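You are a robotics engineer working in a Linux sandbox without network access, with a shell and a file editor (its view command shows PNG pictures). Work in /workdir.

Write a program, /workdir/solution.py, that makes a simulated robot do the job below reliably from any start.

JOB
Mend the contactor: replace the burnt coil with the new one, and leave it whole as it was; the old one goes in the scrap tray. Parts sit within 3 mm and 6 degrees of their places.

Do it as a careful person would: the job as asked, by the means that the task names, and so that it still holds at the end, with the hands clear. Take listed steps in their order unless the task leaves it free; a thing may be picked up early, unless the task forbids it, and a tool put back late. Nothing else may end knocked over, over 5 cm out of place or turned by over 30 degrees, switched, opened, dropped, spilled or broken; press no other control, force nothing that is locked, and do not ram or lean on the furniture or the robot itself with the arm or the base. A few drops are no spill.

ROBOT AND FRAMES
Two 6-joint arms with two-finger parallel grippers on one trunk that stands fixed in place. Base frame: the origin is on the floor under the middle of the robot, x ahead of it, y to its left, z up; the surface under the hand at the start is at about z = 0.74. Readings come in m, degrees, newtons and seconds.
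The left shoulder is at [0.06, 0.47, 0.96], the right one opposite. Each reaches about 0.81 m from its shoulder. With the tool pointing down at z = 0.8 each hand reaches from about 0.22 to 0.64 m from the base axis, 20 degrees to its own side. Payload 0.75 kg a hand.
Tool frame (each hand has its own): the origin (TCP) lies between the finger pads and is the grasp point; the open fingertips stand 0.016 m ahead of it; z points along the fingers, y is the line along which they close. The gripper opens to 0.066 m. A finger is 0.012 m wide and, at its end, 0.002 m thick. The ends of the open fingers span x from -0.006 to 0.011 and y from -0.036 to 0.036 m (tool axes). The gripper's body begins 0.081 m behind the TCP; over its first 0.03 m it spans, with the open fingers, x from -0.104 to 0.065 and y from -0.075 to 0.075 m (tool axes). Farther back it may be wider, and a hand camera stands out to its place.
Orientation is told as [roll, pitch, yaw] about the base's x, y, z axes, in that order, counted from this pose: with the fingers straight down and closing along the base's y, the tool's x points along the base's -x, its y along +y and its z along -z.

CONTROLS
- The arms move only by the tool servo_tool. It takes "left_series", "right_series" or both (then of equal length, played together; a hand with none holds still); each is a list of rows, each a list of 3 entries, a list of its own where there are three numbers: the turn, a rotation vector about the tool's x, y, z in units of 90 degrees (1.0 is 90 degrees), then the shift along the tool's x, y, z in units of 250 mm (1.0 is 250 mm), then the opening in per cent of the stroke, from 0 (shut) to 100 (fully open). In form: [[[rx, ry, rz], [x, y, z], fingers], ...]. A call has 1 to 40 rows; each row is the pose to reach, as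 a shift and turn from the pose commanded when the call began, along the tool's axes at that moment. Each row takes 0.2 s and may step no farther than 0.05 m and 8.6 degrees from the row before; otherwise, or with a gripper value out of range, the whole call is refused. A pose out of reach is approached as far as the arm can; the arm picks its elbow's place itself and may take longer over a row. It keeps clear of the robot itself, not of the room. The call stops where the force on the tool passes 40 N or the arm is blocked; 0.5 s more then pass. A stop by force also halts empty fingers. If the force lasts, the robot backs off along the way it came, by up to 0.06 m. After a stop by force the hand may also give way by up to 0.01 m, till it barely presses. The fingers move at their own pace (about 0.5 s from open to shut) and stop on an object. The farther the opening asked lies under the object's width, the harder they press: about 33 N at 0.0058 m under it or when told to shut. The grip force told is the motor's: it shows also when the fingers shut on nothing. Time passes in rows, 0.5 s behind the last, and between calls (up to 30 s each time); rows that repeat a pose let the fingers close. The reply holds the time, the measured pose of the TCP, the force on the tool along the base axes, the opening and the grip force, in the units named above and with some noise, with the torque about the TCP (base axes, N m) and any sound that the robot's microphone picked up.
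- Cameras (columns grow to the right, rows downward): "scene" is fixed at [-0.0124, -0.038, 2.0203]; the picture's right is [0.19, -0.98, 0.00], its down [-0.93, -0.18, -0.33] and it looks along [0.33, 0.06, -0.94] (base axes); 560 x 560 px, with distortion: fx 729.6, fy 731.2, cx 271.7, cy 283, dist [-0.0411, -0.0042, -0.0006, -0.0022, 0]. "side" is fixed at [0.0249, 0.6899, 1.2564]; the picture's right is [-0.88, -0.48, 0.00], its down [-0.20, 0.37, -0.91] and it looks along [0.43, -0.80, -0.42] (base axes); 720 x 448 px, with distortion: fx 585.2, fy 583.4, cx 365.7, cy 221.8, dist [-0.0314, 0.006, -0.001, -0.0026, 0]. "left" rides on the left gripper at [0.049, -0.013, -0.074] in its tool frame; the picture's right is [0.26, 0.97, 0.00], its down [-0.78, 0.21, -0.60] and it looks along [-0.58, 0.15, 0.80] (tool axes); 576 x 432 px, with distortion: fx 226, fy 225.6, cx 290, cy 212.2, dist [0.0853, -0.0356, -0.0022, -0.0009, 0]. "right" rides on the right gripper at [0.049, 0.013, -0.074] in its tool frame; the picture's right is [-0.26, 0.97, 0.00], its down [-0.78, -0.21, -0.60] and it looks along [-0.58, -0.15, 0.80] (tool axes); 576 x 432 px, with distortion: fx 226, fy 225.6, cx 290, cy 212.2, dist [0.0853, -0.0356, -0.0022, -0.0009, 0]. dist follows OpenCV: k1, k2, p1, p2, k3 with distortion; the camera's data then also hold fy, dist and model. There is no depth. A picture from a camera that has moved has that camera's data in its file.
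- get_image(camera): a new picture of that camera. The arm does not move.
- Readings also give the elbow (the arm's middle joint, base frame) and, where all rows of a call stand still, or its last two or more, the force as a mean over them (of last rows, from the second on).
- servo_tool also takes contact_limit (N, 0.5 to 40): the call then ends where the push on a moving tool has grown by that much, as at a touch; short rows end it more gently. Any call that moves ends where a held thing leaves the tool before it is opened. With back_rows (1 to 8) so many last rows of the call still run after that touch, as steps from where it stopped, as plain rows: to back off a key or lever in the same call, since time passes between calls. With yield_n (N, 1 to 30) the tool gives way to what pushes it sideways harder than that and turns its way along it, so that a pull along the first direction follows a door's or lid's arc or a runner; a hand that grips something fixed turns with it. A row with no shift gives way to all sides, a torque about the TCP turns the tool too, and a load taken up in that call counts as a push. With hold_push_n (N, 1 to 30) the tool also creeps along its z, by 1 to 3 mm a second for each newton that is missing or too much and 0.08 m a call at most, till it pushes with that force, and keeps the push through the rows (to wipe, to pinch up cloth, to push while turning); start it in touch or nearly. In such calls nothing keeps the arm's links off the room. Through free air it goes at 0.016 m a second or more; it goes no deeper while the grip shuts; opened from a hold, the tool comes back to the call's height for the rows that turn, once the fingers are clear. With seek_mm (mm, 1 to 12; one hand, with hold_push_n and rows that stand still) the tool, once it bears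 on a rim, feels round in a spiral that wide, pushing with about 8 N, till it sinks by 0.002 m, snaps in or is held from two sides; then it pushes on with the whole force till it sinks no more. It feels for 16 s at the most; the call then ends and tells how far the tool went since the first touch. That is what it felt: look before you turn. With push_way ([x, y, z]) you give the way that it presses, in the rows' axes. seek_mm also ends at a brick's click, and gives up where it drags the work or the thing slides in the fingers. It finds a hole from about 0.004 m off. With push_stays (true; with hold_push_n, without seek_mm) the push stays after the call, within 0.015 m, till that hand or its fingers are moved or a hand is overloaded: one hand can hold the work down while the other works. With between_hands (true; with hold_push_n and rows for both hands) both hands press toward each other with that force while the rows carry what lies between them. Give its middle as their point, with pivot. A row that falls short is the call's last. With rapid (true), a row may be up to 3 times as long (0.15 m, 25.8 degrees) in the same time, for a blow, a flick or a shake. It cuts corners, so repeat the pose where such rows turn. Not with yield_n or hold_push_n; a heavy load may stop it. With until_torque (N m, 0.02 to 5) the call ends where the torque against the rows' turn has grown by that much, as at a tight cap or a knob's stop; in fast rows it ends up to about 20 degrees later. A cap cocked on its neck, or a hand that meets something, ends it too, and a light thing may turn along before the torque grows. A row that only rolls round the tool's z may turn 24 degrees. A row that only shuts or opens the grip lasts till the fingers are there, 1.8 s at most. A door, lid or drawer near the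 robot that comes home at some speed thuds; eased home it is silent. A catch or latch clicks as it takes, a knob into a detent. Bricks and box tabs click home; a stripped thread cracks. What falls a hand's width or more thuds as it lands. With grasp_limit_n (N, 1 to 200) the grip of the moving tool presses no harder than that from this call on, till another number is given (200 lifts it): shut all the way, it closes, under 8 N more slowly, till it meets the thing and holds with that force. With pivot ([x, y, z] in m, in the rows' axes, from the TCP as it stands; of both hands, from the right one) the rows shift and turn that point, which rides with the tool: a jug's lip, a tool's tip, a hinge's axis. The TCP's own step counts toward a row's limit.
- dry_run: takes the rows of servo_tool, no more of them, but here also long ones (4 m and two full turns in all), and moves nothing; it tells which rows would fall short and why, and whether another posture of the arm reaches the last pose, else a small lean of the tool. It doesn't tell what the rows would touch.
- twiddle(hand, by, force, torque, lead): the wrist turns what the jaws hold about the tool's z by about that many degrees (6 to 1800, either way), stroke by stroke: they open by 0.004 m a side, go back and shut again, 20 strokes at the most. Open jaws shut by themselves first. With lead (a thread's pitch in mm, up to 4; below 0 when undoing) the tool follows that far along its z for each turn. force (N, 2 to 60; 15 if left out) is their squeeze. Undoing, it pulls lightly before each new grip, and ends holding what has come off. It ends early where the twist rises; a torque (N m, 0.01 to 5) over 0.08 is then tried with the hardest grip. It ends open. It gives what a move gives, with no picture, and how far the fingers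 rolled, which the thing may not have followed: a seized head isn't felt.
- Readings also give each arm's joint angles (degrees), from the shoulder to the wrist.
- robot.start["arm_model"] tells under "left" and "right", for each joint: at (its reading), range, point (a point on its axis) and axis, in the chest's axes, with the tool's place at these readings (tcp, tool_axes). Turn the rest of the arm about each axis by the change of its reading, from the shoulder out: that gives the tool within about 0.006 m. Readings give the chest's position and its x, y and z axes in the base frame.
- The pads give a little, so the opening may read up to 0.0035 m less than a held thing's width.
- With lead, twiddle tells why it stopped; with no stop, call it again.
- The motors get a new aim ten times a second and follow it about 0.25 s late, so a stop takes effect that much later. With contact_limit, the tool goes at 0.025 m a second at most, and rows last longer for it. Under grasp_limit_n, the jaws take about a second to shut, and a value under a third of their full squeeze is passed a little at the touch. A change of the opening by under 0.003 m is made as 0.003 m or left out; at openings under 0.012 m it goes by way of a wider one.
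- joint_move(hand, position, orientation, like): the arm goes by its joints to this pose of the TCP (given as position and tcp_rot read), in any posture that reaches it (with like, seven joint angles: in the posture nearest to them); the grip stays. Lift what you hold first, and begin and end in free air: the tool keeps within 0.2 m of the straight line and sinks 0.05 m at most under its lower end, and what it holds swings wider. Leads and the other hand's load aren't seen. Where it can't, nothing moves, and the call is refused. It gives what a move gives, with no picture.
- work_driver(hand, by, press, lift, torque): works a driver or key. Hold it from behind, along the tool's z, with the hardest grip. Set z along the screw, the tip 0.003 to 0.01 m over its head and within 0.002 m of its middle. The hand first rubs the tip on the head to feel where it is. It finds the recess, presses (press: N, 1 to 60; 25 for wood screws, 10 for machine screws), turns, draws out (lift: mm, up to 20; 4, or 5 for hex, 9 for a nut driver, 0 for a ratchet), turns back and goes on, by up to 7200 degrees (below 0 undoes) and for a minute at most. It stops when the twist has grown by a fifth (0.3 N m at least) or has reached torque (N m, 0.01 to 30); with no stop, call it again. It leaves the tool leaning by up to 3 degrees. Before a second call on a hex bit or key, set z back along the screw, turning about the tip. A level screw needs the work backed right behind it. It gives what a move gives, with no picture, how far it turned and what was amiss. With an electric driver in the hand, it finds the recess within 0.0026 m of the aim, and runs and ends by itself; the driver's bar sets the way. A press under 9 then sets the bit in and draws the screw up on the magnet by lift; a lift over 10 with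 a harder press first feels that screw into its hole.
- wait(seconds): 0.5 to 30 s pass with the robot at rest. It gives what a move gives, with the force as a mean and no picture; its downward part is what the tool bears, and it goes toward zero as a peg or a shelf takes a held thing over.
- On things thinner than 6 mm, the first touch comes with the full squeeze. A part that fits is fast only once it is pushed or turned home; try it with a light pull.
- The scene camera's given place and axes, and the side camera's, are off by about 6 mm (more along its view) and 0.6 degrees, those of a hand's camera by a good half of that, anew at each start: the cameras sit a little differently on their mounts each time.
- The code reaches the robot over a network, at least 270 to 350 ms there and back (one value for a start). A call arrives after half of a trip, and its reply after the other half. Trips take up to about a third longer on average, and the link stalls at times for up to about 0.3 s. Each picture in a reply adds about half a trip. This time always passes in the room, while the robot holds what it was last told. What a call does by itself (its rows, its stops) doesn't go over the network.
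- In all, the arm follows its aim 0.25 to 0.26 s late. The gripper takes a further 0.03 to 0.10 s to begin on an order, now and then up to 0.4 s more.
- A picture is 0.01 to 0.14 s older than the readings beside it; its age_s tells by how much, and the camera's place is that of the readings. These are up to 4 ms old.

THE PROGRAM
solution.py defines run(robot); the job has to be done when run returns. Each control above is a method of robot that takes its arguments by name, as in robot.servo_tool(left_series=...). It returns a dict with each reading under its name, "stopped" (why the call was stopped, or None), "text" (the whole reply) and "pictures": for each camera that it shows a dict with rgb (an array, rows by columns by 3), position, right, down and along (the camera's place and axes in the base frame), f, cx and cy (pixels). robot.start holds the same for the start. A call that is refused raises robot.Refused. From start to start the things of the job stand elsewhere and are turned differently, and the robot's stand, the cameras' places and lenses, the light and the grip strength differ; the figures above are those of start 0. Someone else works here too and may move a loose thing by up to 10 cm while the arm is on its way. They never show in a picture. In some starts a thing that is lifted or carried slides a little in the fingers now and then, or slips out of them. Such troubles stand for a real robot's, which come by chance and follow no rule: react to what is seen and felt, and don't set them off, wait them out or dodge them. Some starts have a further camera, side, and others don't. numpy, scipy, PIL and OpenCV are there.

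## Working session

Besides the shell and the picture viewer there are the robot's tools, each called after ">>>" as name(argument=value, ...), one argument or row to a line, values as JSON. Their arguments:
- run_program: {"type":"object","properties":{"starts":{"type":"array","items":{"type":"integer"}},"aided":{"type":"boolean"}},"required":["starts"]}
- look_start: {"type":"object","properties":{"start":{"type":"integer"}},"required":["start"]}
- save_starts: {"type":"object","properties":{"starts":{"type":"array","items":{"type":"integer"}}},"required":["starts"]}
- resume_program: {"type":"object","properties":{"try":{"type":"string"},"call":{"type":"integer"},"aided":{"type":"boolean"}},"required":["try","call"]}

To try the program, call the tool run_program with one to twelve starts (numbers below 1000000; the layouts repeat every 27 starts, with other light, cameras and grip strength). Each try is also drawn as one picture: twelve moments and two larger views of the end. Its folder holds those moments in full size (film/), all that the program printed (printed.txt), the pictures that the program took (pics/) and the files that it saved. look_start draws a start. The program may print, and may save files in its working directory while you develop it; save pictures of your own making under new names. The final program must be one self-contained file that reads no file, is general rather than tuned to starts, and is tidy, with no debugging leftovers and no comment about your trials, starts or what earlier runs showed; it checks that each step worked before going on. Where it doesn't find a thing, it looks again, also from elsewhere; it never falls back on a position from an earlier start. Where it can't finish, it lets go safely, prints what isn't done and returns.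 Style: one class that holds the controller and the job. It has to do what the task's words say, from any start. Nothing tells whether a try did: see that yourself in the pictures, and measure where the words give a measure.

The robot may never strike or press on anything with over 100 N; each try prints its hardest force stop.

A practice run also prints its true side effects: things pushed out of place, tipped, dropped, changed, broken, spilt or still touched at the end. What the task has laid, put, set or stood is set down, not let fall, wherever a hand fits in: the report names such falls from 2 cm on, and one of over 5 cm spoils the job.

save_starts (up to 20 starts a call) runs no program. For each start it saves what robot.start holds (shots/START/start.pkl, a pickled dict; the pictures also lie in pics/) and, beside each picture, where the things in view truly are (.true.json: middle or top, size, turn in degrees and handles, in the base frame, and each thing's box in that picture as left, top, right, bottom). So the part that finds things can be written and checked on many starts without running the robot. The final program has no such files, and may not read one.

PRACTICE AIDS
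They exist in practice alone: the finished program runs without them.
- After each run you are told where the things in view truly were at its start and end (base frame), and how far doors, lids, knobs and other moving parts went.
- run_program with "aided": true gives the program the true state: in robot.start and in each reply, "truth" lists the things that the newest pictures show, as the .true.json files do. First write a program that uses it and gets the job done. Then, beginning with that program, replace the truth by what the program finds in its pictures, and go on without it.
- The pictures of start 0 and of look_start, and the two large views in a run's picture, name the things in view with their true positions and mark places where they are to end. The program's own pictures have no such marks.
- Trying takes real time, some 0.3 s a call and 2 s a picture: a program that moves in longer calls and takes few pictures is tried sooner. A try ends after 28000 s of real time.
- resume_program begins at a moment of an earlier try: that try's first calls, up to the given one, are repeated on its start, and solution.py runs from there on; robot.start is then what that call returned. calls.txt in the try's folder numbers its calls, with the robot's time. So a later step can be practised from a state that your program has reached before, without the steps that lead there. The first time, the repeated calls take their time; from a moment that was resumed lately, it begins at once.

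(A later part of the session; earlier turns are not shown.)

```bash
cd /workdir && cat dev/build.sh && cat src/a_geometry.py src/b_vision.py
```

```text
#!/bin/bash
cd /workdir; cat src/a_geometry.py src/b_vision.py src/c_hand.py src/d_job.py > core.py
if [ "$1" = final ]; then cp core.py solution.py; else cat core.py dev/hook.py | sed "s/^VERBOSE = 1/VERBOSE = ${1:-1}/" > solution.py; fi
python3 -m py_compile solution.py && wc -l core.py
"""Mend a contactor: open it, swap its burnt coil for the new one and close it again.

Every thing is known as a set of coloured boxes. The scene camera finds the things, and the hand
cameras fit their edges to a fraction of a millimetre for each grasp and each insertion.
Lengths are in metres and angles in radians, except in the tables of shapes (millimetres).
"""
from types import SimpleNamespace

import cv2
import numpy as np
from scipy.spatial.transform import Rotation

MM, DEG = 0.001, np.pi / 180
TABLE = 0.74
UP = np.array([0.0, 0.0, 1.0])


# ---------------------------------------------------------------- poses (4 x 4, or stacks of them)

def pose(rotvec=(0, 0, 0), position=(0, 0, 0)):
    rotvec, position = np.broadcast_arrays(np.array(rotvec, float), np.array(position, float))
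    out = np.zeros(rotvec.shape[:-1] + (4, 4))
    turns = Rotation.from_rotvec(rotvec.reshape(-1, 3).copy()).as_matrix()
    out[..., :3, :3] = turns.reshape(rotvec.shape + (3,))
    out[..., :3, 3], out[..., 3, 3] = position, 1
    return out


def turn(axis, angle):
    return pose(np.multiply.outer(angle, np.eye(3)["xyz".index(axis)]))


def shift(position):
    return pose(position=position)


def raised(at, height):
    return shift(np.multiply.outer(height, UP)) @ at


def about(point, rotvec):
    return pose(rotvec, point) @ shift(-np.asarray(point))


def inverse(at):
    return np.linalg.inv(at)


def apply(at, points):
    return points @ np.swapaxes(at[..., :3, :3], -1, -2) + at[..., None, :3, 3]


def rotvec_of(at):
    return Rotation.from_matrix(at[..., :3, :3]).as_rotvec()


def angle_between(a, b):
    return np.linalg.norm(rotvec_of(inverse(a) @ b), axis=-1)


def wrapped(angle):
    return (angle + np.pi) % (2 * np.pi) - np.pi


def norm(vectors):
    return np.linalg.norm(vectors, axis=-1)


# ---------------------------------------------------------------- the things

COLOURS = dict(mat=(135, 175, 135), shade=(62, 90, 62), steel=(205, 200, 200), pale=(190, 182, 168), dark=(62, 60, 60),
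               iron=(105, 102, 100), red=(175, 48, 38), copper=(150, 92, 40), brass=(210, 168, 72),
               brown=(84, 58, 42), blue=(58, 105, 185), beige=(235, 212, 170),
               pink=(250, 135, 120), azure=(135, 165, 235))
TONES = {name: np.sqrt(np.array(rgb, np.float32) + 8) for name, rgb in COLOURS.items()}


def boxes(colour, x, y, z):
    """Boxes mirrored about x = 0 and y = 0; a span is a half width, or (inner, outer)."""
    def spans(span):
        return [(-span, span)] if np.isscalar(span) else [span, (-span[1], -span[0])]
    return [(colour, sx, sy, z) for sx in spans(x) for sy in spans(y)]


def body(parts, colours, symmetry, pinch=0.0, seat=0.0, rim=0.0, rounded=np.inf):
    """A thing made of boxes, with points along its edges.

    colours are those by which it is spotted, symmetry the number of its like turns about z, pinch
    the height of the fingertips on it, seat the height of its foot in the contactor and rim the
    height at which its foot would land if it missed its guides. Corners are rounded off from
    that far out on.
    """
    spans = np.array([part[1:] for part in parts], float)
    low, high = spans[..., 0], spans[..., 1]
    paint = np.array([-1] + [list(TONES).index(part[0]) for part in parts])

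    def paint_at(points):
        inside = ((points[:, None] > low) & (points[:, None] < high)).all(2)
        return paint[(inside * np.arange(1, len(parts) + 1)).max(1)]

    points, ways = [], []
    for span in spans:
        for axis in np.flatnonzero(span[:, 1] - span[:, 0] >= 3):
            count = int((span[axis, 1] - span[axis, 0]) / 2)
            way, u, v = np.roll(np.eye(3), -axis, 0)
            along = np.outer(np.linspace(*span[axis], 2 * count + 1)[1::2], way)
            for corner in [u * i + v * j for i in u @ span for j in v @ span]:
                a, b, c, d = (paint_at(along + corner + 0.06 * (i * u + j * v))
                              for i in (-1, 1) for j in (-1, 1))
                flat = (a == b) & (c == d) | (a == c) & (b == d)
                straight = np.abs(along + corner)[:, :2].min(1) < rounded
                edge = straight & ~flat & (np.min([a, b, c, d], 0) < 0)
                points.append((along + corner)[edge])
                ways.append(np.tile(way, (edge.sum(), 1)))
    points, first = np.unique(np.vstack(points).round(1), axis=0, return_index=True)
    half = np.array([high[:, 0].max(), high[:, 1].max(), high[:, 2].max() / 2]).round() * MM
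    return SimpleNamespace(low=low * MM, high=high * MM, points=points * MM,
                           tones=np.array([TONES[part[0]] for part in parts]),
                           ways=np.vstack(ways)[first], half=half, middle=half[2] * UP,
                           colours=colours, symmetry=symmetry,
                           pinch=pinch * MM, seat=seat * MM, rim=rim * MM)


def coil(*colours):
    colour = colours[0]
    bobbin = [box for x, y, z in ((24, 23, (0.3, 2.3)), (20.6, 19.5, (2.3, 28)), (24, 23, (28, 30)))
              for box in boxes(colour, (10.5, x), y, z) + boxes(colour, 10.5, (8.5, y), z)]
    terminals = [("brass", (-24.2, -15.1), y, (30, 31.2)) for y in ((-20, -10.2), (10.2, 20))]
    return body(bobbin + terminals, colours, 1, pinch=12, seat=12, rim=46)


BODIES = {
    "base": body(boxes("steel", 50, 70, (0, 4)) + [("brass", (-44.1, -33.4), (-20, 20), (3, 4.02))]
                 + boxes("dark", 28, 50.1, (4, 12)) + boxes("dark", 28, (39, 50.1), (12, 52))
                 + boxes("dark", 23.5, (39, 45.7), (52, 57.7))
                 + boxes("dark", (11, 15.3), (32.5, 39), (12, 54))
                 + boxes("iron", 10, (29.3, 38), (12, 46.1)) + boxes("iron", 9.6, 7.5, (12, 46.1)),
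                 ("steel", "pale"), 1),
    "cover": body(boxes("pale", 28, 50, (30, 33)) + boxes("pale", (24.5, 28), 50, (0, 30))
                  + boxes("pale", 24.5, (46.5, 50), (0, 30))
                  + [box for x in (12.1, 16.2, 20.2) for y in (9, (19, 37))
                     for box in boxes("dark", (x - 0.8, x + 0.8), y, (32, 33.02))],
                  ("steel", "pale"), 2, pinch=12, seat=52, rim=58),
    "carrier": body(boxes("red", 16, 31.3, (9, 17.5)) + boxes("red", (10.8, 16), 31.3, (0, 9))
                    + [box for y in (5, (16, 25.6)) for box in boxes("red", 16, y, (17.5, 20.49))
                       + boxes("copper", 16, y, (20.49, 20.5))],
                    ("red", "copper"), 2, pinch=6, seat=53, rim=62),
    "armature": body(boxes("shade", 9.7, 37.7, (0.2, 15.79)) + boxes("iron", 9.7, 37.7, (15.79, 15.8)),
                     ("iron", "dark", "steel", "pale"), 2, pinch=6, seat=46.1, rim=58),
    "burnt coil": coil("brown"),
    "new coil": coil("blue", "azure"),
    "tray": body(boxes("red", 50, 50, (0, 4)) + boxes("red", (49.9, 50), 50, (4, 30))
                 + boxes("red", 50, (49.9, 50), (4, 30))
                 + boxes("red", (50, 54.6), 54.6, (29.9, 30)) + boxes("red", 50, (50, 54.6), (29.9, 30)),
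                 ("red", "pink"), 4, rounded=44),
}
TRAY_FLOOR = 4 * MM


def corners(low, high):
    """The eight corners of each box."""
    picks = np.array([[i, j, k] for i in (0, 1) for j in (0, 1) for k in (0, 1)], bool)
    return np.where(picks, high[..., None, :], low[..., None, :])


def hull_of(name):
    return corners(BODIES[name].middle - BODIES[name].half, BODIES[name].middle + BODIES[name].half)


def middle_of(name, at):
    return apply(at, BODIES[name].middle[None])[..., 0, :]


# ---------------------------------------------------------------- seeing

def disc(radius):
    return cv2.getStructuringElement(cv2.MORPH_ELLIPSE, (2 * radius + 1,) * 2)


def view_of(picture, camera=None):
    """A picture made ready for fitting; camera is its pose, if known better than it is given."""
    if camera is None:
        axes = np.column_stack([picture[key] for key in ("right", "down", "along")])
        camera = pose(Rotation.from_matrix(axes).as_rotvec(), picture["position"])
    rgb = np.asarray(picture["rgb"], np.float32)[..., :3]
    soft = cv2.GaussianBlur(rgb, (0, 0), 1.0) + 4
    greenness = np.log(soft[..., 1] ** 2 / (soft[..., 0] * soft[..., 2]))
    green = (greenness > 0.3) & (soft[..., 1] > np.maximum(soft[..., 0], 70))
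    if green.mean() > 0.02:
        rgb = rgb * (np.array(COLOURS["mat"]) / np.median(rgb[green], 0)).astype(np.float32)
    tone = np.sqrt(rgb + 8)
    view = SimpleNamespace(camera=camera, tone=tone, free=np.ones(rgb.shape[:2], np.uint8),
                           focal=np.array([picture["f"], picture.get("fy", picture["f"])]),
                           centre=np.array([picture["cx"], picture["cy"]]),
                           dist=np.array(picture.get("dist", np.zeros(5)), float))
    for key, blur in (("sharp", 0.7), ("blunt", 1.3)):
        smooth = cv2.GaussianBlur(tone, (0, 0), blur)
        slopes = [cv2.Sobel(smooth, -1, i, 1 - i, scale=1 / 8) for i in (1, 0)]
        steep = norm(np.dstack(slopes)) + 1e-6
        broad = cv2.morphologyEx(steep, cv2.MORPH_OPEN, disc(round(3 * blur + 0.5)))  # soft shadows
        setattr(view, key, [slope * (1 - broad / steep)[..., None] for slope in slopes])
    return view


def project(view, points):
    local = (points - view.camera[:3, 3]) @ view.camera[:3, :3]
    x, y = np.moveaxis(local[..., :2] / np.maximum(local[..., 2:], MM), -1, 0)
    k1, k2, p1, p2, k3 = view.dist
    r = np.minimum(x * x + y * y, 3.0)
    scale = 1 + r * (k1 + r * (k2 + r * k3))
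    bent = np.stack([x * scale + 2 * p1 * x * y + p2 * (r + 2 * x * x),
                     y * scale + 2 * p2 * x * y + p1 * (r + 2 * y * y)], -1)
    return np.clip(bent * view.focal + view.centre, -5000, 5000)


def ground_point(view, pixel, height):
    lens = np.array([[view.focal[0], 0, view.centre[0]], [0, view.focal[1], view.centre[1]], UP])
    flat = cv2.undistortPoints(np.array([[pixel]], float), lens, view.dist).ravel()
    ray = view.camera[:3, :3] @ np.append(flat, 1)
    return view.camera[:3, 3] + ray * (height - view.camera[2, 3]) / ray[2]


def sample(image, pixels):
    """The picture's values at a 2-D array of pixel positions; zero outside it."""
    return cv2.remap(image, pixels.astype(np.float32), None, cv2.INTER_LINEAR)


def in_sight(view, pixels):
    inside = ((pixels > 3) & (pixels < np.array(view.free.shape[::-1]) - 4)).all(-1)
    column, row = np.moveaxis((pixels * inside[..., None]).round().astype(int), -1, 0)
    return inside & (view.free[row, column] > 0)


def fill_hull(image, pixels, value):
    hull = cv2.convexHull(pixels.round().astype(np.int32))
    cv2.fillConvexPoly(image, hull, value)


def trace(eye, rays, things):
    """How far along each ray (1 is its length) the first thing lies, and that thing's tone."""
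    depth, tone = np.full(len(rays), np.inf), np.tile(TONES["mat"], (len(rays), 1))
    for name, at in things.items():
        shape = BODIES[name]
        to_middle = middle_of(name, at) - eye
        near = np.flatnonzero(norm(np.cross(rays, to_middle)) < 1.05 * norm(shape.half) * norm(rays))
        start, ways = (eye - at[:3, 3]) @ at[:3, :3], (rays[near] @ at[:3, :3])[:, None] + 1e-12
        a, b = (shape.low - start) / ways, (shape.high - start) / ways
        enter, leave = np.minimum(a, b).max(2), np.maximum(a, b).min(2)
        enter[(enter > leave) | (enter < 0)] = np.inf
        first = enter.min(1) < depth[near]
        depth[near[first]] = enter.min(1)[first]
        tone[near[first]] = shape.tones[enter.argmin(1)[first]]
    return depth, tone


def edges_at(view, points, ways, before, after):
    """Edge points in the picture, with the changes of tone that may show across each."""
    pixels = project(view, points)
    along = project(view, points + ways * MM) - pixels
    normals = along[:, ::-1] * [-1, 1] / (norm(along)[:, None] + 1e-9)
    crease = norm(after - before) < 1.5
    step = np.where(crease[:, None], 1, after - before)
    hue = step - step.mean(1, keepdims=True)  # holds under any shade or glare
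    shiny = crease | (before == TONES["iron"]).all(1) | (after == TONES["iron"]).all(1)
    steps = np.stack([step, np.where(norm(hue)[:, None] > 0.8, hue, step)]
                     + [np.where(shiny[:, None], grey, step) for grey in (-1, 1)], 2)
    return SimpleNamespace(points=points, pixels=pixels, normals=normals, crease=crease, ways=ways,
                           steps=(steps / np.linalg.norm(steps, axis=1, keepdims=True)).astype(np.float32),
                           weights=np.minimum(norm(along), 2) * np.where(crease, 0.35, 1))


def outline(view, moving, fixed):
    """The edges of the moving things that the view should show."""
    things, eye = {**fixed, **moving}, view.camera[:3, 3]
    points = np.vstack([apply(at, BODIES[name].points) for name, at in moving.items()])
    ways = np.vstack([BODIES[name].ways @ at[:3, :3].T for name, at in moving.items()])
    seen = np.flatnonzero(in_sight(view, project(view, points)))
    rays = points[seen] - eye
    clear = (1 - trace(eye, rays, things)[0]) * norm(rays) < 0.5 * MM
    seen, rays = seen[clear], rays[clear]
    across = np.cross(rays, ways[seen])
    across *= (norm(rays) / (norm(across) + 1e-9) / view.focal[0])[:, None]
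    beside = rays + np.multiply.outer([-1.6, -0.3, 0.3, 1.6], across)
    tones = trace(eye, beside.reshape(-1, 3), things)[1].reshape(4, -1, 3)
    plain = (norm(tones[3] - tones[0]) < 1.5) == (norm(tones[2] - tones[1]) < 1.5)
    return edges_at(view, points[seen[plain]], ways[seen[plain]], tones[0, plain], tones[3, plain])


def response(slopes, edges, pixels, pick=slice(None)):
    """How strongly the picture shows each edge (rows) at each of several pixels (columns)."""
    across = sum(sample(slope, pixels) * edges.normals[pick, None, i, None].astype(np.float32)
                 for i, slope in enumerate(slopes))
    return (across @ edges.steps[pick]).max(2)


def spread(at, turns, shifts):
    """Twists that tell how unsure a pose is, by the errors about and along its axes."""
    spins = at[:3, :3].T * np.array(turns)[:, None] * DEG
    slides = at[:3, :3].T * np.array(shifts)[:, None] * MM
    return np.block([[spins, np.cross(at[:3, 3], spins)], [np.zeros((3, 3)), slides]])


def twisted(twist, point):
    return shift(np.cross(twist[..., :3], point) + twist[..., 3:]) @ about(point, twist[..., :3])


def flow(view, points, twists):
    """Pixel motion of the points (n x 2 x k) for one unit of each twist."""
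    speeds = np.cross(twists[:, None, :3], points) + twists[:, None, 3:]
    return np.moveaxis(project(view, points + 0.01 * speeds) - project(view, points), 0, -1) * 100


def scan(view, edges, twists, tries):
    """Rough matches of the edges within their spread, as (evidence, amount of each twist)."""
    total = np.cumsum(edges.weights)
    pick = np.searchsorted(total, np.linspace(0, total[-1], 162)[1:-1])
    points = edges.points[pick]
    motion = flow(view, points, twists)
    drift = motion.mean(0)
    to_shift = np.linalg.pinv(drift)
    reach = np.clip(2.5 * norm(drift), 3, 50)
    axes = [np.arange(-np.ceil(r / 2), np.ceil(r / 2) + 1) * 2 for r in reach]
    shifts = np.stack(np.meshgrid(*axes), -1).reshape(-1, 2)
    slid = np.swapaxes(motion @ to_shift @ shifts.T, 1, 2)
    draws = np.random.default_rng(0).normal(size=(tries, len(twists)))
    draws[0] = 0
    matches = []
    for amounts in draws - draws @ drift.T @ to_shift.T:
        pixels = project(view, apply(twisted(amounts @ twists, points.mean(0)), points))
        shown = np.clip(response(view.blunt, edges, pixels[:, None] + slid, pick) / 0.5, 0, 1).mean(0)
        moves = amounts + shifts @ to_shift.T
        evidence = shown - 0.25 - 0.005 * (moves ** 2).sum(1)
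        matches.append((evidence.max() * total[-1], moves[evidence.argmax()]))
    return matches


def refine(view, edges_for, twists, amounts, point):
    """Pull the edges onto the picture's; edges_for gives them for a correction of the pose."""
    for radius in (5, 3, 2, 1.5):
        edges = edges_for(twisted(amounts @ twists, point))
        if len(edges.points) < 12:
            return None
        offsets = np.arange(-radius - 0.5, radius + 0.6, 0.25)
        shown = response(view.sharp, edges,
                         edges.pixels[:, None] + offsets[:, None] * edges.normals[:, None])
        shown, offsets, before, after = shown[:, 1:-1], offsets[1:-1], shown[:, :-2], shown[:, 2:]
        peaks = (shown >= before) & (shown > after)
        appeal = peaks * np.sqrt(np.clip(shown, 0, 1)) * np.exp(-(offsets / radius) ** 2)
        best = np.arange(len(shown)), appeal.argmax(1)
        gaps = offsets[best[1]]
        strength = np.clip((shown[best] - 0.08) / 0.3, 0, 1) * (appeal[best] > 0)
        motion = np.einsum("ni,nik->nk", edges.normals, flow(view, edges.points, twists))
        change = np.zeros(len(twists))
        for _ in range(8):
            trust = edges.weights * strength / (1 + ((gaps - motion @ change) * 4 / radius) ** 2)
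            change = np.linalg.solve((motion.T * trust) @ motion + 3 * np.eye(len(twists)),
                                     (motion.T * trust) @ gaps - 3 * amounts)
        amounts = amounts + change
    matched = strength * np.clip(2.5 - 2 * np.abs(gaps - motion @ change), 0, 1)
    score = np.average(matched, weights=edges.weights)
    return SimpleNamespace(correction=twisted(amounts @ twists, point), score=score,
                           size=edges.weights.sum(), surprise=norm(amounts),
                           evidence=(score - 0.4) * edges.weights.sum() - amounts @ amounts)


def best_match(view, models, twists, tries):
    """The best fit among several models, each a function that gives edges for a correction."""
    rough = []
    for index, edges_for in enumerate(models):
        edges = edges_for(np.eye(4))
        if len(edges.points) >= 12:
            rough += [(evidence, index, amounts, edges.points.mean(0))
                      for evidence, amounts in scan(view, edges, twists, tries)]
    fits = []
    for _, index, amounts, point in sorted(rough, key=lambda match: -match[0])[:3 + len(rough) // 12]:
        found = refine(view, models[index], twists, amounts, point)
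        if found:
            found.index = index
            fits.append(found)
    return max(fits, key=lambda found: found.evidence, default=None)


def fit(view, guesses, fixed, twists, tries):
    """Fit things to the view. Each guess holds the poses of things that move as one."""
    def moved(guess, correction):
        return {name: correction @ at for name, at in guess.items()}

    models = [lambda correction, guess=guess: outline(view, moved(guess, correction), fixed)
              for guess in guesses]
    found = best_match(view, models, twists, tries)
    if found:
        found.poses = moved(guesses[found.index], found.correction)
    return found


def colour_map(view):
    """The name of the nearest known colour at each pixel, whatever its shading."""
    tone = cv2.GaussianBlur(view.tone, (0, 0), 0.7)
    misses = []
    for known in TONES.values():
        shade = tone @ known / (known @ known)
        misses.append(norm(tone - shade[..., None] * known) + 4 * np.maximum(np.abs(shade - 1) - 0.1, 0))
    return np.array(list(TONES))[np.argmin(misses, 0)]


def silhouette(view, things, margin):
    mask = np.zeros(view.free.shape, np.uint8)
    for name, at in things.items():
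        for box in corners(BODIES[name].low, BODIES[name].high):
            fill_hull(mask, project(view, apply(at, box)), 1)
    return cv2.dilate(mask, np.ones((2 * margin + 1,) * 2, np.uint8)) > 0


def sightings(view, name, others, count):
    """Places on the table where the view shows the thing's colours in the midst of the mat."""
    shape, colours = BODIES[name], colour_map(view)
    like = np.isin(colours, shape.colours) & ~silhouette(view, others, 1) & (view.free > 0)
    distance = norm(ground_point(view, view.centre, TABLE) - view.camera[:3, 3])
    size = np.sqrt(shape.half[0] * shape.half[1]) * view.focal[0] / distance
    inner, outer = (cv2.GaussianBlur(like.astype(np.float32), (0, 0), k * size) for k in (0.6, 1.6))
    around = cv2.GaussianBlur(np.isin(colours, ("mat", "shade")).astype(np.float32), (0, 0), 1.6 * size)
    appeal = (inner - outer) * around
    places = []
    for _ in range(count):
        _, top, _, pixel = cv2.minMaxLoc(appeal)
        if top < 0.01:
            break
        places.append(ground_point(view, pixel, TABLE + 1.5 * shape.half[2]) * [1, 1, 0] + TABLE * UP)
        cv2.circle(appeal, pixel, int(1.5 * size), 0, -1)
    return places
```

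```bash
cd /workdir && cat src/c_hand.py && cat dev/hook.py
```

```text
# ---------------------------------------------------------------- the hand (tool axes) and the arm

STROKE = 66 * MM
FINGERTIP = np.array([2.5, 0, 18]) * MM
# Lines of the outline of the finger at +y, as its camera sees it, counted from its gripping face.
FINGER_LINES = np.array([[(14.7, 18.6, -19.4), (6.9, 3.0, 18.3)], [(7.3, 0.2, 18.3), (-2.3, 0.1, 18.3)],
                         [(-2.3, 0.1, 18.3), (-25.4, 6.4, -49.4)]]) * MM
FINGER_BLADE = np.array([(7.3, 0, 18.3), (7, 3, 18.3), (-2.3, 0, 18.3), (-28, 7, -58), (21, 31, -50),
                         (18, 5, -40), (-26, 8, -72), (16, 8, -68), (16, 35, -62)]) * MM
FINGER_KNUCKLE = np.array([(x, y, z) for x, z in ((14, -24), (24, -41), (28.5, -49), (27, -56), (10, -60))
                           for y in (4, 36)]) * MM


def both_fingers(points, opening):
    points = points + [0, opening / 2, 0]
    return points * [1, -1, 1], points


def finger_edges(view, opening, correction):
    counts = (24, 8, 36)
    line = np.vstack([np.linspace(a, b, n + 2)[1:-1] for (a, b), n in zip(FINGER_LINES, counts)])
    ways = np.repeat(FINGER_LINES[:, 1] - FINGER_LINES[:, 0], counts, 0)
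    ways = np.vstack([ways * [-1, 1, -1], ways]) / np.tile(norm(ways), 2)[:, None]
    return edges_at(view, apply(correction, np.vstack(both_fingers(line, opening))),
                    ways @ correction[:3, :3].T, *(np.tile(TONES[side], (len(ways), 1)) for side in ("dark", "mat")))


def hand_points(opening):
    """Points on the fingers, the gripper's body and the camera, to be kept off other things."""
    finger = [(x, y, 18 - back) for back in (0, 6, 12, 20, 30, 42, 56, 72)
              for x in (-4 - 0.34 * back, 2.5, 9 + 0.2 * back + 8 * (back > 50))
              for y in (0, 3 + 0.4 * back)]
    palm = [(x, y, -81) for x in (-104, -70, -35, 0, 35, 65) for y in (-75, -38, 0, 38, 75)]
    camera = [(x, y, z) for x, z in ((42, -62), (66, -72)) for y in (-28, 0, 28)]
    return np.vstack(both_fingers(np.array(finger) * MM, opening) + (np.array(palm + camera) * MM,))


def joints_for(arm, tool):
    """Azimuth, shoulder pitch, elbow bend, forearm roll, wrist pitch and tool roll for a pose."""
    upper, fore, hand = arm.lengths
    wrist = tool[..., :3, 3] - hand * tool[..., :3, 2] - arm.shoulder
    azimuth = np.arctan2(wrist[..., 1], wrist[..., 0])
    bend = np.arccos(np.clip((norm(wrist) ** 2 - upper ** 2 - fore ** 2) / (2 * upper * fore), -1, 1))
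    pitch = (-np.arctan2(wrist[..., 2], norm(wrist[..., :2]))
             - np.arctan2(fore * np.sin(bend), upper + fore * np.cos(bend)))
    rest = turn("y", -pitch - bend) @ turn("z", -azimuth) @ tool @ turn("y", -np.pi / 2)
    return np.stack([azimuth, pitch, bend, np.arctan2(rest[..., 1, 0], -rest[..., 2, 0]),
                     np.arccos(np.clip(rest[..., 0, 0], -1, 1)),
                     np.arctan2(rest[..., 0, 1], rest[..., 0, 2])], -1)


def tool_for(arm, joints):
    upper, fore, hand = (shift([length, 0, 0]) for length in arm.lengths)
    q = np.moveaxis(joints, -1, 0)
    return (shift(arm.shoulder) @ turn("z", q[0]) @ turn("y", q[1]) @ upper @ turn("y", q[2]) @ fore
            @ turn("x", q[3]) @ turn("y", q[4]) @ hand @ turn("x", q[5]) @ turn("y", np.pi / 2))


def line_between(start, end, stride):
    """Poses in a straight line after start, up to end."""
    twist, way = rotvec_of(end @ inverse(start)), end[:3, 3] - start[:3, 3]
    count = int(max(norm(way) / stride, norm(twist) / (4 * DEG))) + 1
    part = np.arange(1, count + 1)[:, None] / count
    return shift(part * way) @ about(start[:3, 3], part * twist) @ start


# ---------------------------------------------------------------- the table, as a map of heights

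CELL = 2 * MM
MAP_ORIGIN, MAP_SHAPE = np.array([0.0, -0.7]), (700, 500)
MAP_POINTS = np.dstack([*np.meshgrid(*(MAP_ORIGIN[i] + CELL * np.arange(MAP_SHAPE[1 - i]) for i in (0, 1))),
                        np.full(MAP_SHAPE, TABLE)])


def look_up(grid, points):
    cells = ((points[..., :2] - MAP_ORIGIN) / CELL).round().astype(int)
    return grid[np.clip(cells[..., 1], 0, MAP_SHAPE[0] - 1), np.clip(cells[..., 0], 0, MAP_SHAPE[1] - 1)]


def widened(grid, margin):
    return cv2.dilate(grid, disc(round(margin / CELL)))


def distance_from(mask):
    return cv2.distanceTransform((~mask).astype(np.uint8), cv2.DIST_L2, 5) * CELL


def heights_of(name, at):
    grid = np.full(MAP_SHAPE, TABLE, np.float32)
    for box in sorted(apply(at, corners(BODIES[name].low, BODIES[name].high)), key=lambda b: b[:, 2].max()):
        fill_hull(grid, (box[:, :2] - MAP_ORIGIN) / CELL, float(box[:, 2].max()))
    return grid


def clearance(ground, tools, points):
    """How high above the ground the lowest of the points stays, for each pose of the tool."""
    placed = apply(tools, points)
    return (placed[..., 2] - look_up(ground, placed)).min(-1)


def grasps_of(name):
    """Tool poses in a part's frame: closing along any axis that fits, from all round that axis."""
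    shape, grasps = BODIES[name], []
    for closing in (turn("z", np.pi / 2), np.eye(4), turn("x", np.pi / 2)):
        if 2 * shape.half @ np.abs(closing[:3, 1]) < STROKE - 8 * MM:
            tools = closing @ np.concatenate([turn("x", side) @ turn("y", np.arange(0, 360, 5) * DEG)
                                              for side in (0, np.pi)])
            pinch = shape.middle if abs(closing[2, 1]) > 0.5 else shape.pinch * UP
            if name == "cover":  # held near one end and leaning outward, so that the camera sees past it
                tools = tools[tools[:, 2, 0] < 0.05]
                pinch = pinch + np.outer(np.sign(tools[:, 1, 0]), [0, 22 * MM, 0])
            grasps.append(shift(pinch) @ tools @ shift(-FINGERTIP))
    return np.concatenate(grasps)


def width_in(name, grasp):
    return 2 * BODIES[name].half @ np.abs(grasp[:3, 1]).round()


def misfit(name, at, goal):
    """Distance and angle between two poses of a part, like turns left aside."""
    likes = goal @ turn("z", np.arange(BODIES[name].symmetry) * 2 * np.pi / BODIES[name].symmetry)
    return norm(middle_of(name, at) - middle_of(name, goal)), angle_between(at, likes).min()




# ================================================================= development hooks
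import pickle, time, traceback, sys
np.set_printoptions(suppress=True, precision=2, linewidth=200)
VERBOSE = 1
_fit = fit
_state = dict(n=0, robot=None)
def _t(): return _state['m'].reading['time']
def fit(view, guesses, fixed, twists, tries):
    f = _fit(view, guesses, fixed, twists, tries)
    _state['fits'].append(dict(pic=_state['n'] - 1, camera=view.camera.copy(), guesses=guesses, fixed=fixed, twists=twists, tries=tries, free=np.packbits(view.free), found=f and dict(poses=f.poses, score=f.score)))
    if f:
        n = list(f.poses)[0]; g = guesses[f.index][n]
        print(f'   fit p{_state["n"]-1} {list(f.poses)} s={f.score:.2f} n={f.size:.0f} u={f.surprise:.1f} d={(middle_of(n, f.poses[n]) - middle_of(n, g)) * 1000} r={rotvec_of(f.correction) / DEG}')
    else: print('   fit none', list(guesses[0]))
    return f
class Proxy:
    def __init__(s, robot): s.r = robot; s.start = robot.start; s.Refused = robot.Refused; s.log = []
    def __getattr__(s, name):
        def call(**kw):
            o = getattr(s.r, name)(**kw)
            if name == 'get_image':
                _state['n'] += 1
                q = dict(o); q['pictures'] = {k: dict(p, rgb=cv2.imencode('.png', p['rgb'])[1]) for k, p in o['pictures'].items()}
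                s.log.append((name, kw, q))
                if 'truth' in o: s.truth = o['truth']
            else: s.log.append((name, kw, o))
            return o
        return call
class Dev(Mender):
    def follow(s, arm, tools, free=True):
        q0 = joints_for(arm, s.read_pose(arm)); f0 = arm.friction.copy(); l0 = arm.lead.copy(); w0 = arm.way.copy()
        try: Mender.follow(s, arm, tools, free)
        finally:
            q1 = joints_for(arm, s.read_pose(arm)); qg = s.joints(arm, tools[-1]); e = (s.tool(arm) - tools[-1])[:3, 3] * 1000
            _state['moves'].append(dict(q0=q0, q1=q1, qg=qg, f0=f0, l0=l0, l1=arm.lead.copy(), w0=w0, free=free, n=len(tools), e=e, F=s.reading[arm.side + '_wrist_force'], by=sys._getframe(2).f_code.co_name))
            if VERBOSE > 1: print(f'     mv t={_t():.0f} n={len(tools)} z={(s.tool(arm)[2,3]-TABLE)*1000:.1f} e={e} want={(qg-q0)/DEG} miss={(q1-qg)/DEG} F={s.reading[arm.side+"_wrist_force"]}')
    def calibrate(s, arm, picture):
        Mender.calibrate(s, arm, picture)
        if VERBOSE > 1: print('   mount', arm.side, round(arm.mount_score, 2), arm.mount[:3, 3] * 1000)
    def plan(s, name, where):
        arm, g, goal, final = r = Mender.plan(s, name, where)
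        a, b = s.things[name] @ g, goal @ g
        d = lambda t: f'{t[:3,3]*1000} lean {np.arcsin(t[2,0])/-DEG:.0f} span {norm(t[:3,3]-arm.lengths[2]*t[:3,2]-arm.shoulder):.3f} roll {s.joints(arm,t)[5]/DEG:.0f}'
        print(f't={_t():.0f} PLAN {name}->{where} {arm.side} final={final} from {d(a)} to {d(b)}')
        return r
    def set_fingers(s, arm, o):
        Mender.set_fingers(s, arm, o)
        if o == 0: print(f'  t={_t():.0f} grip {s.width(arm)*1000:.1f} F={s.reading[arm.side+"_wrist_force"]} skew={rotvec_of(arm.skew)/DEG} off={arm.offset*1000}')
    def line_up(s, arm, seat, *a):
        Mender.line_up(s, arm, seat, *a); m = inverse(seat) @ s.tool(arm) @ arm.grip
        print(f'  t={_t():.0f} lined up {m[:3,3]*1000} {rotvec_of(m)/DEG}')
    def descend(s, arm, goal, *a):
        r = Mender.descend(s, arm, goal, *a)
        print(f'  t={_t():.0f} descend touch={r} e={(s.tool(arm)-goal)[:3,3]*1000} F={s.reading[arm.side+"_wrist_force"]}')
        return r
    def see_seated(s, arm, view, name):
        Mender.see_seated(s, arm, view, name); m = inverse(s.seat_of(name)) @ s.things[name]
        print(f'  t={_t():.0f} SEATED? {name} {m[:3,3]*1000} {rotvec_of(m)/DEG}')
def run(robot):
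    p = Proxy(robot); _state.update(n=0, fits=[], moves=[]); m = _state['m'] = Dev(p)
    try: m.mend()
    except Exception: print(traceback.format_exc())
    print('END t', _t(), 'calls', len(p.log), 'pics', _state['n'], 'cpu', round(time.process_time()))
    if type(robot).__name__ != 'Offline': pickle.dump(dict(start=robot.start, log=p.log, fits=_state['fits'], moves=_state['moves']), open('record.pkl', 'wb'))
```

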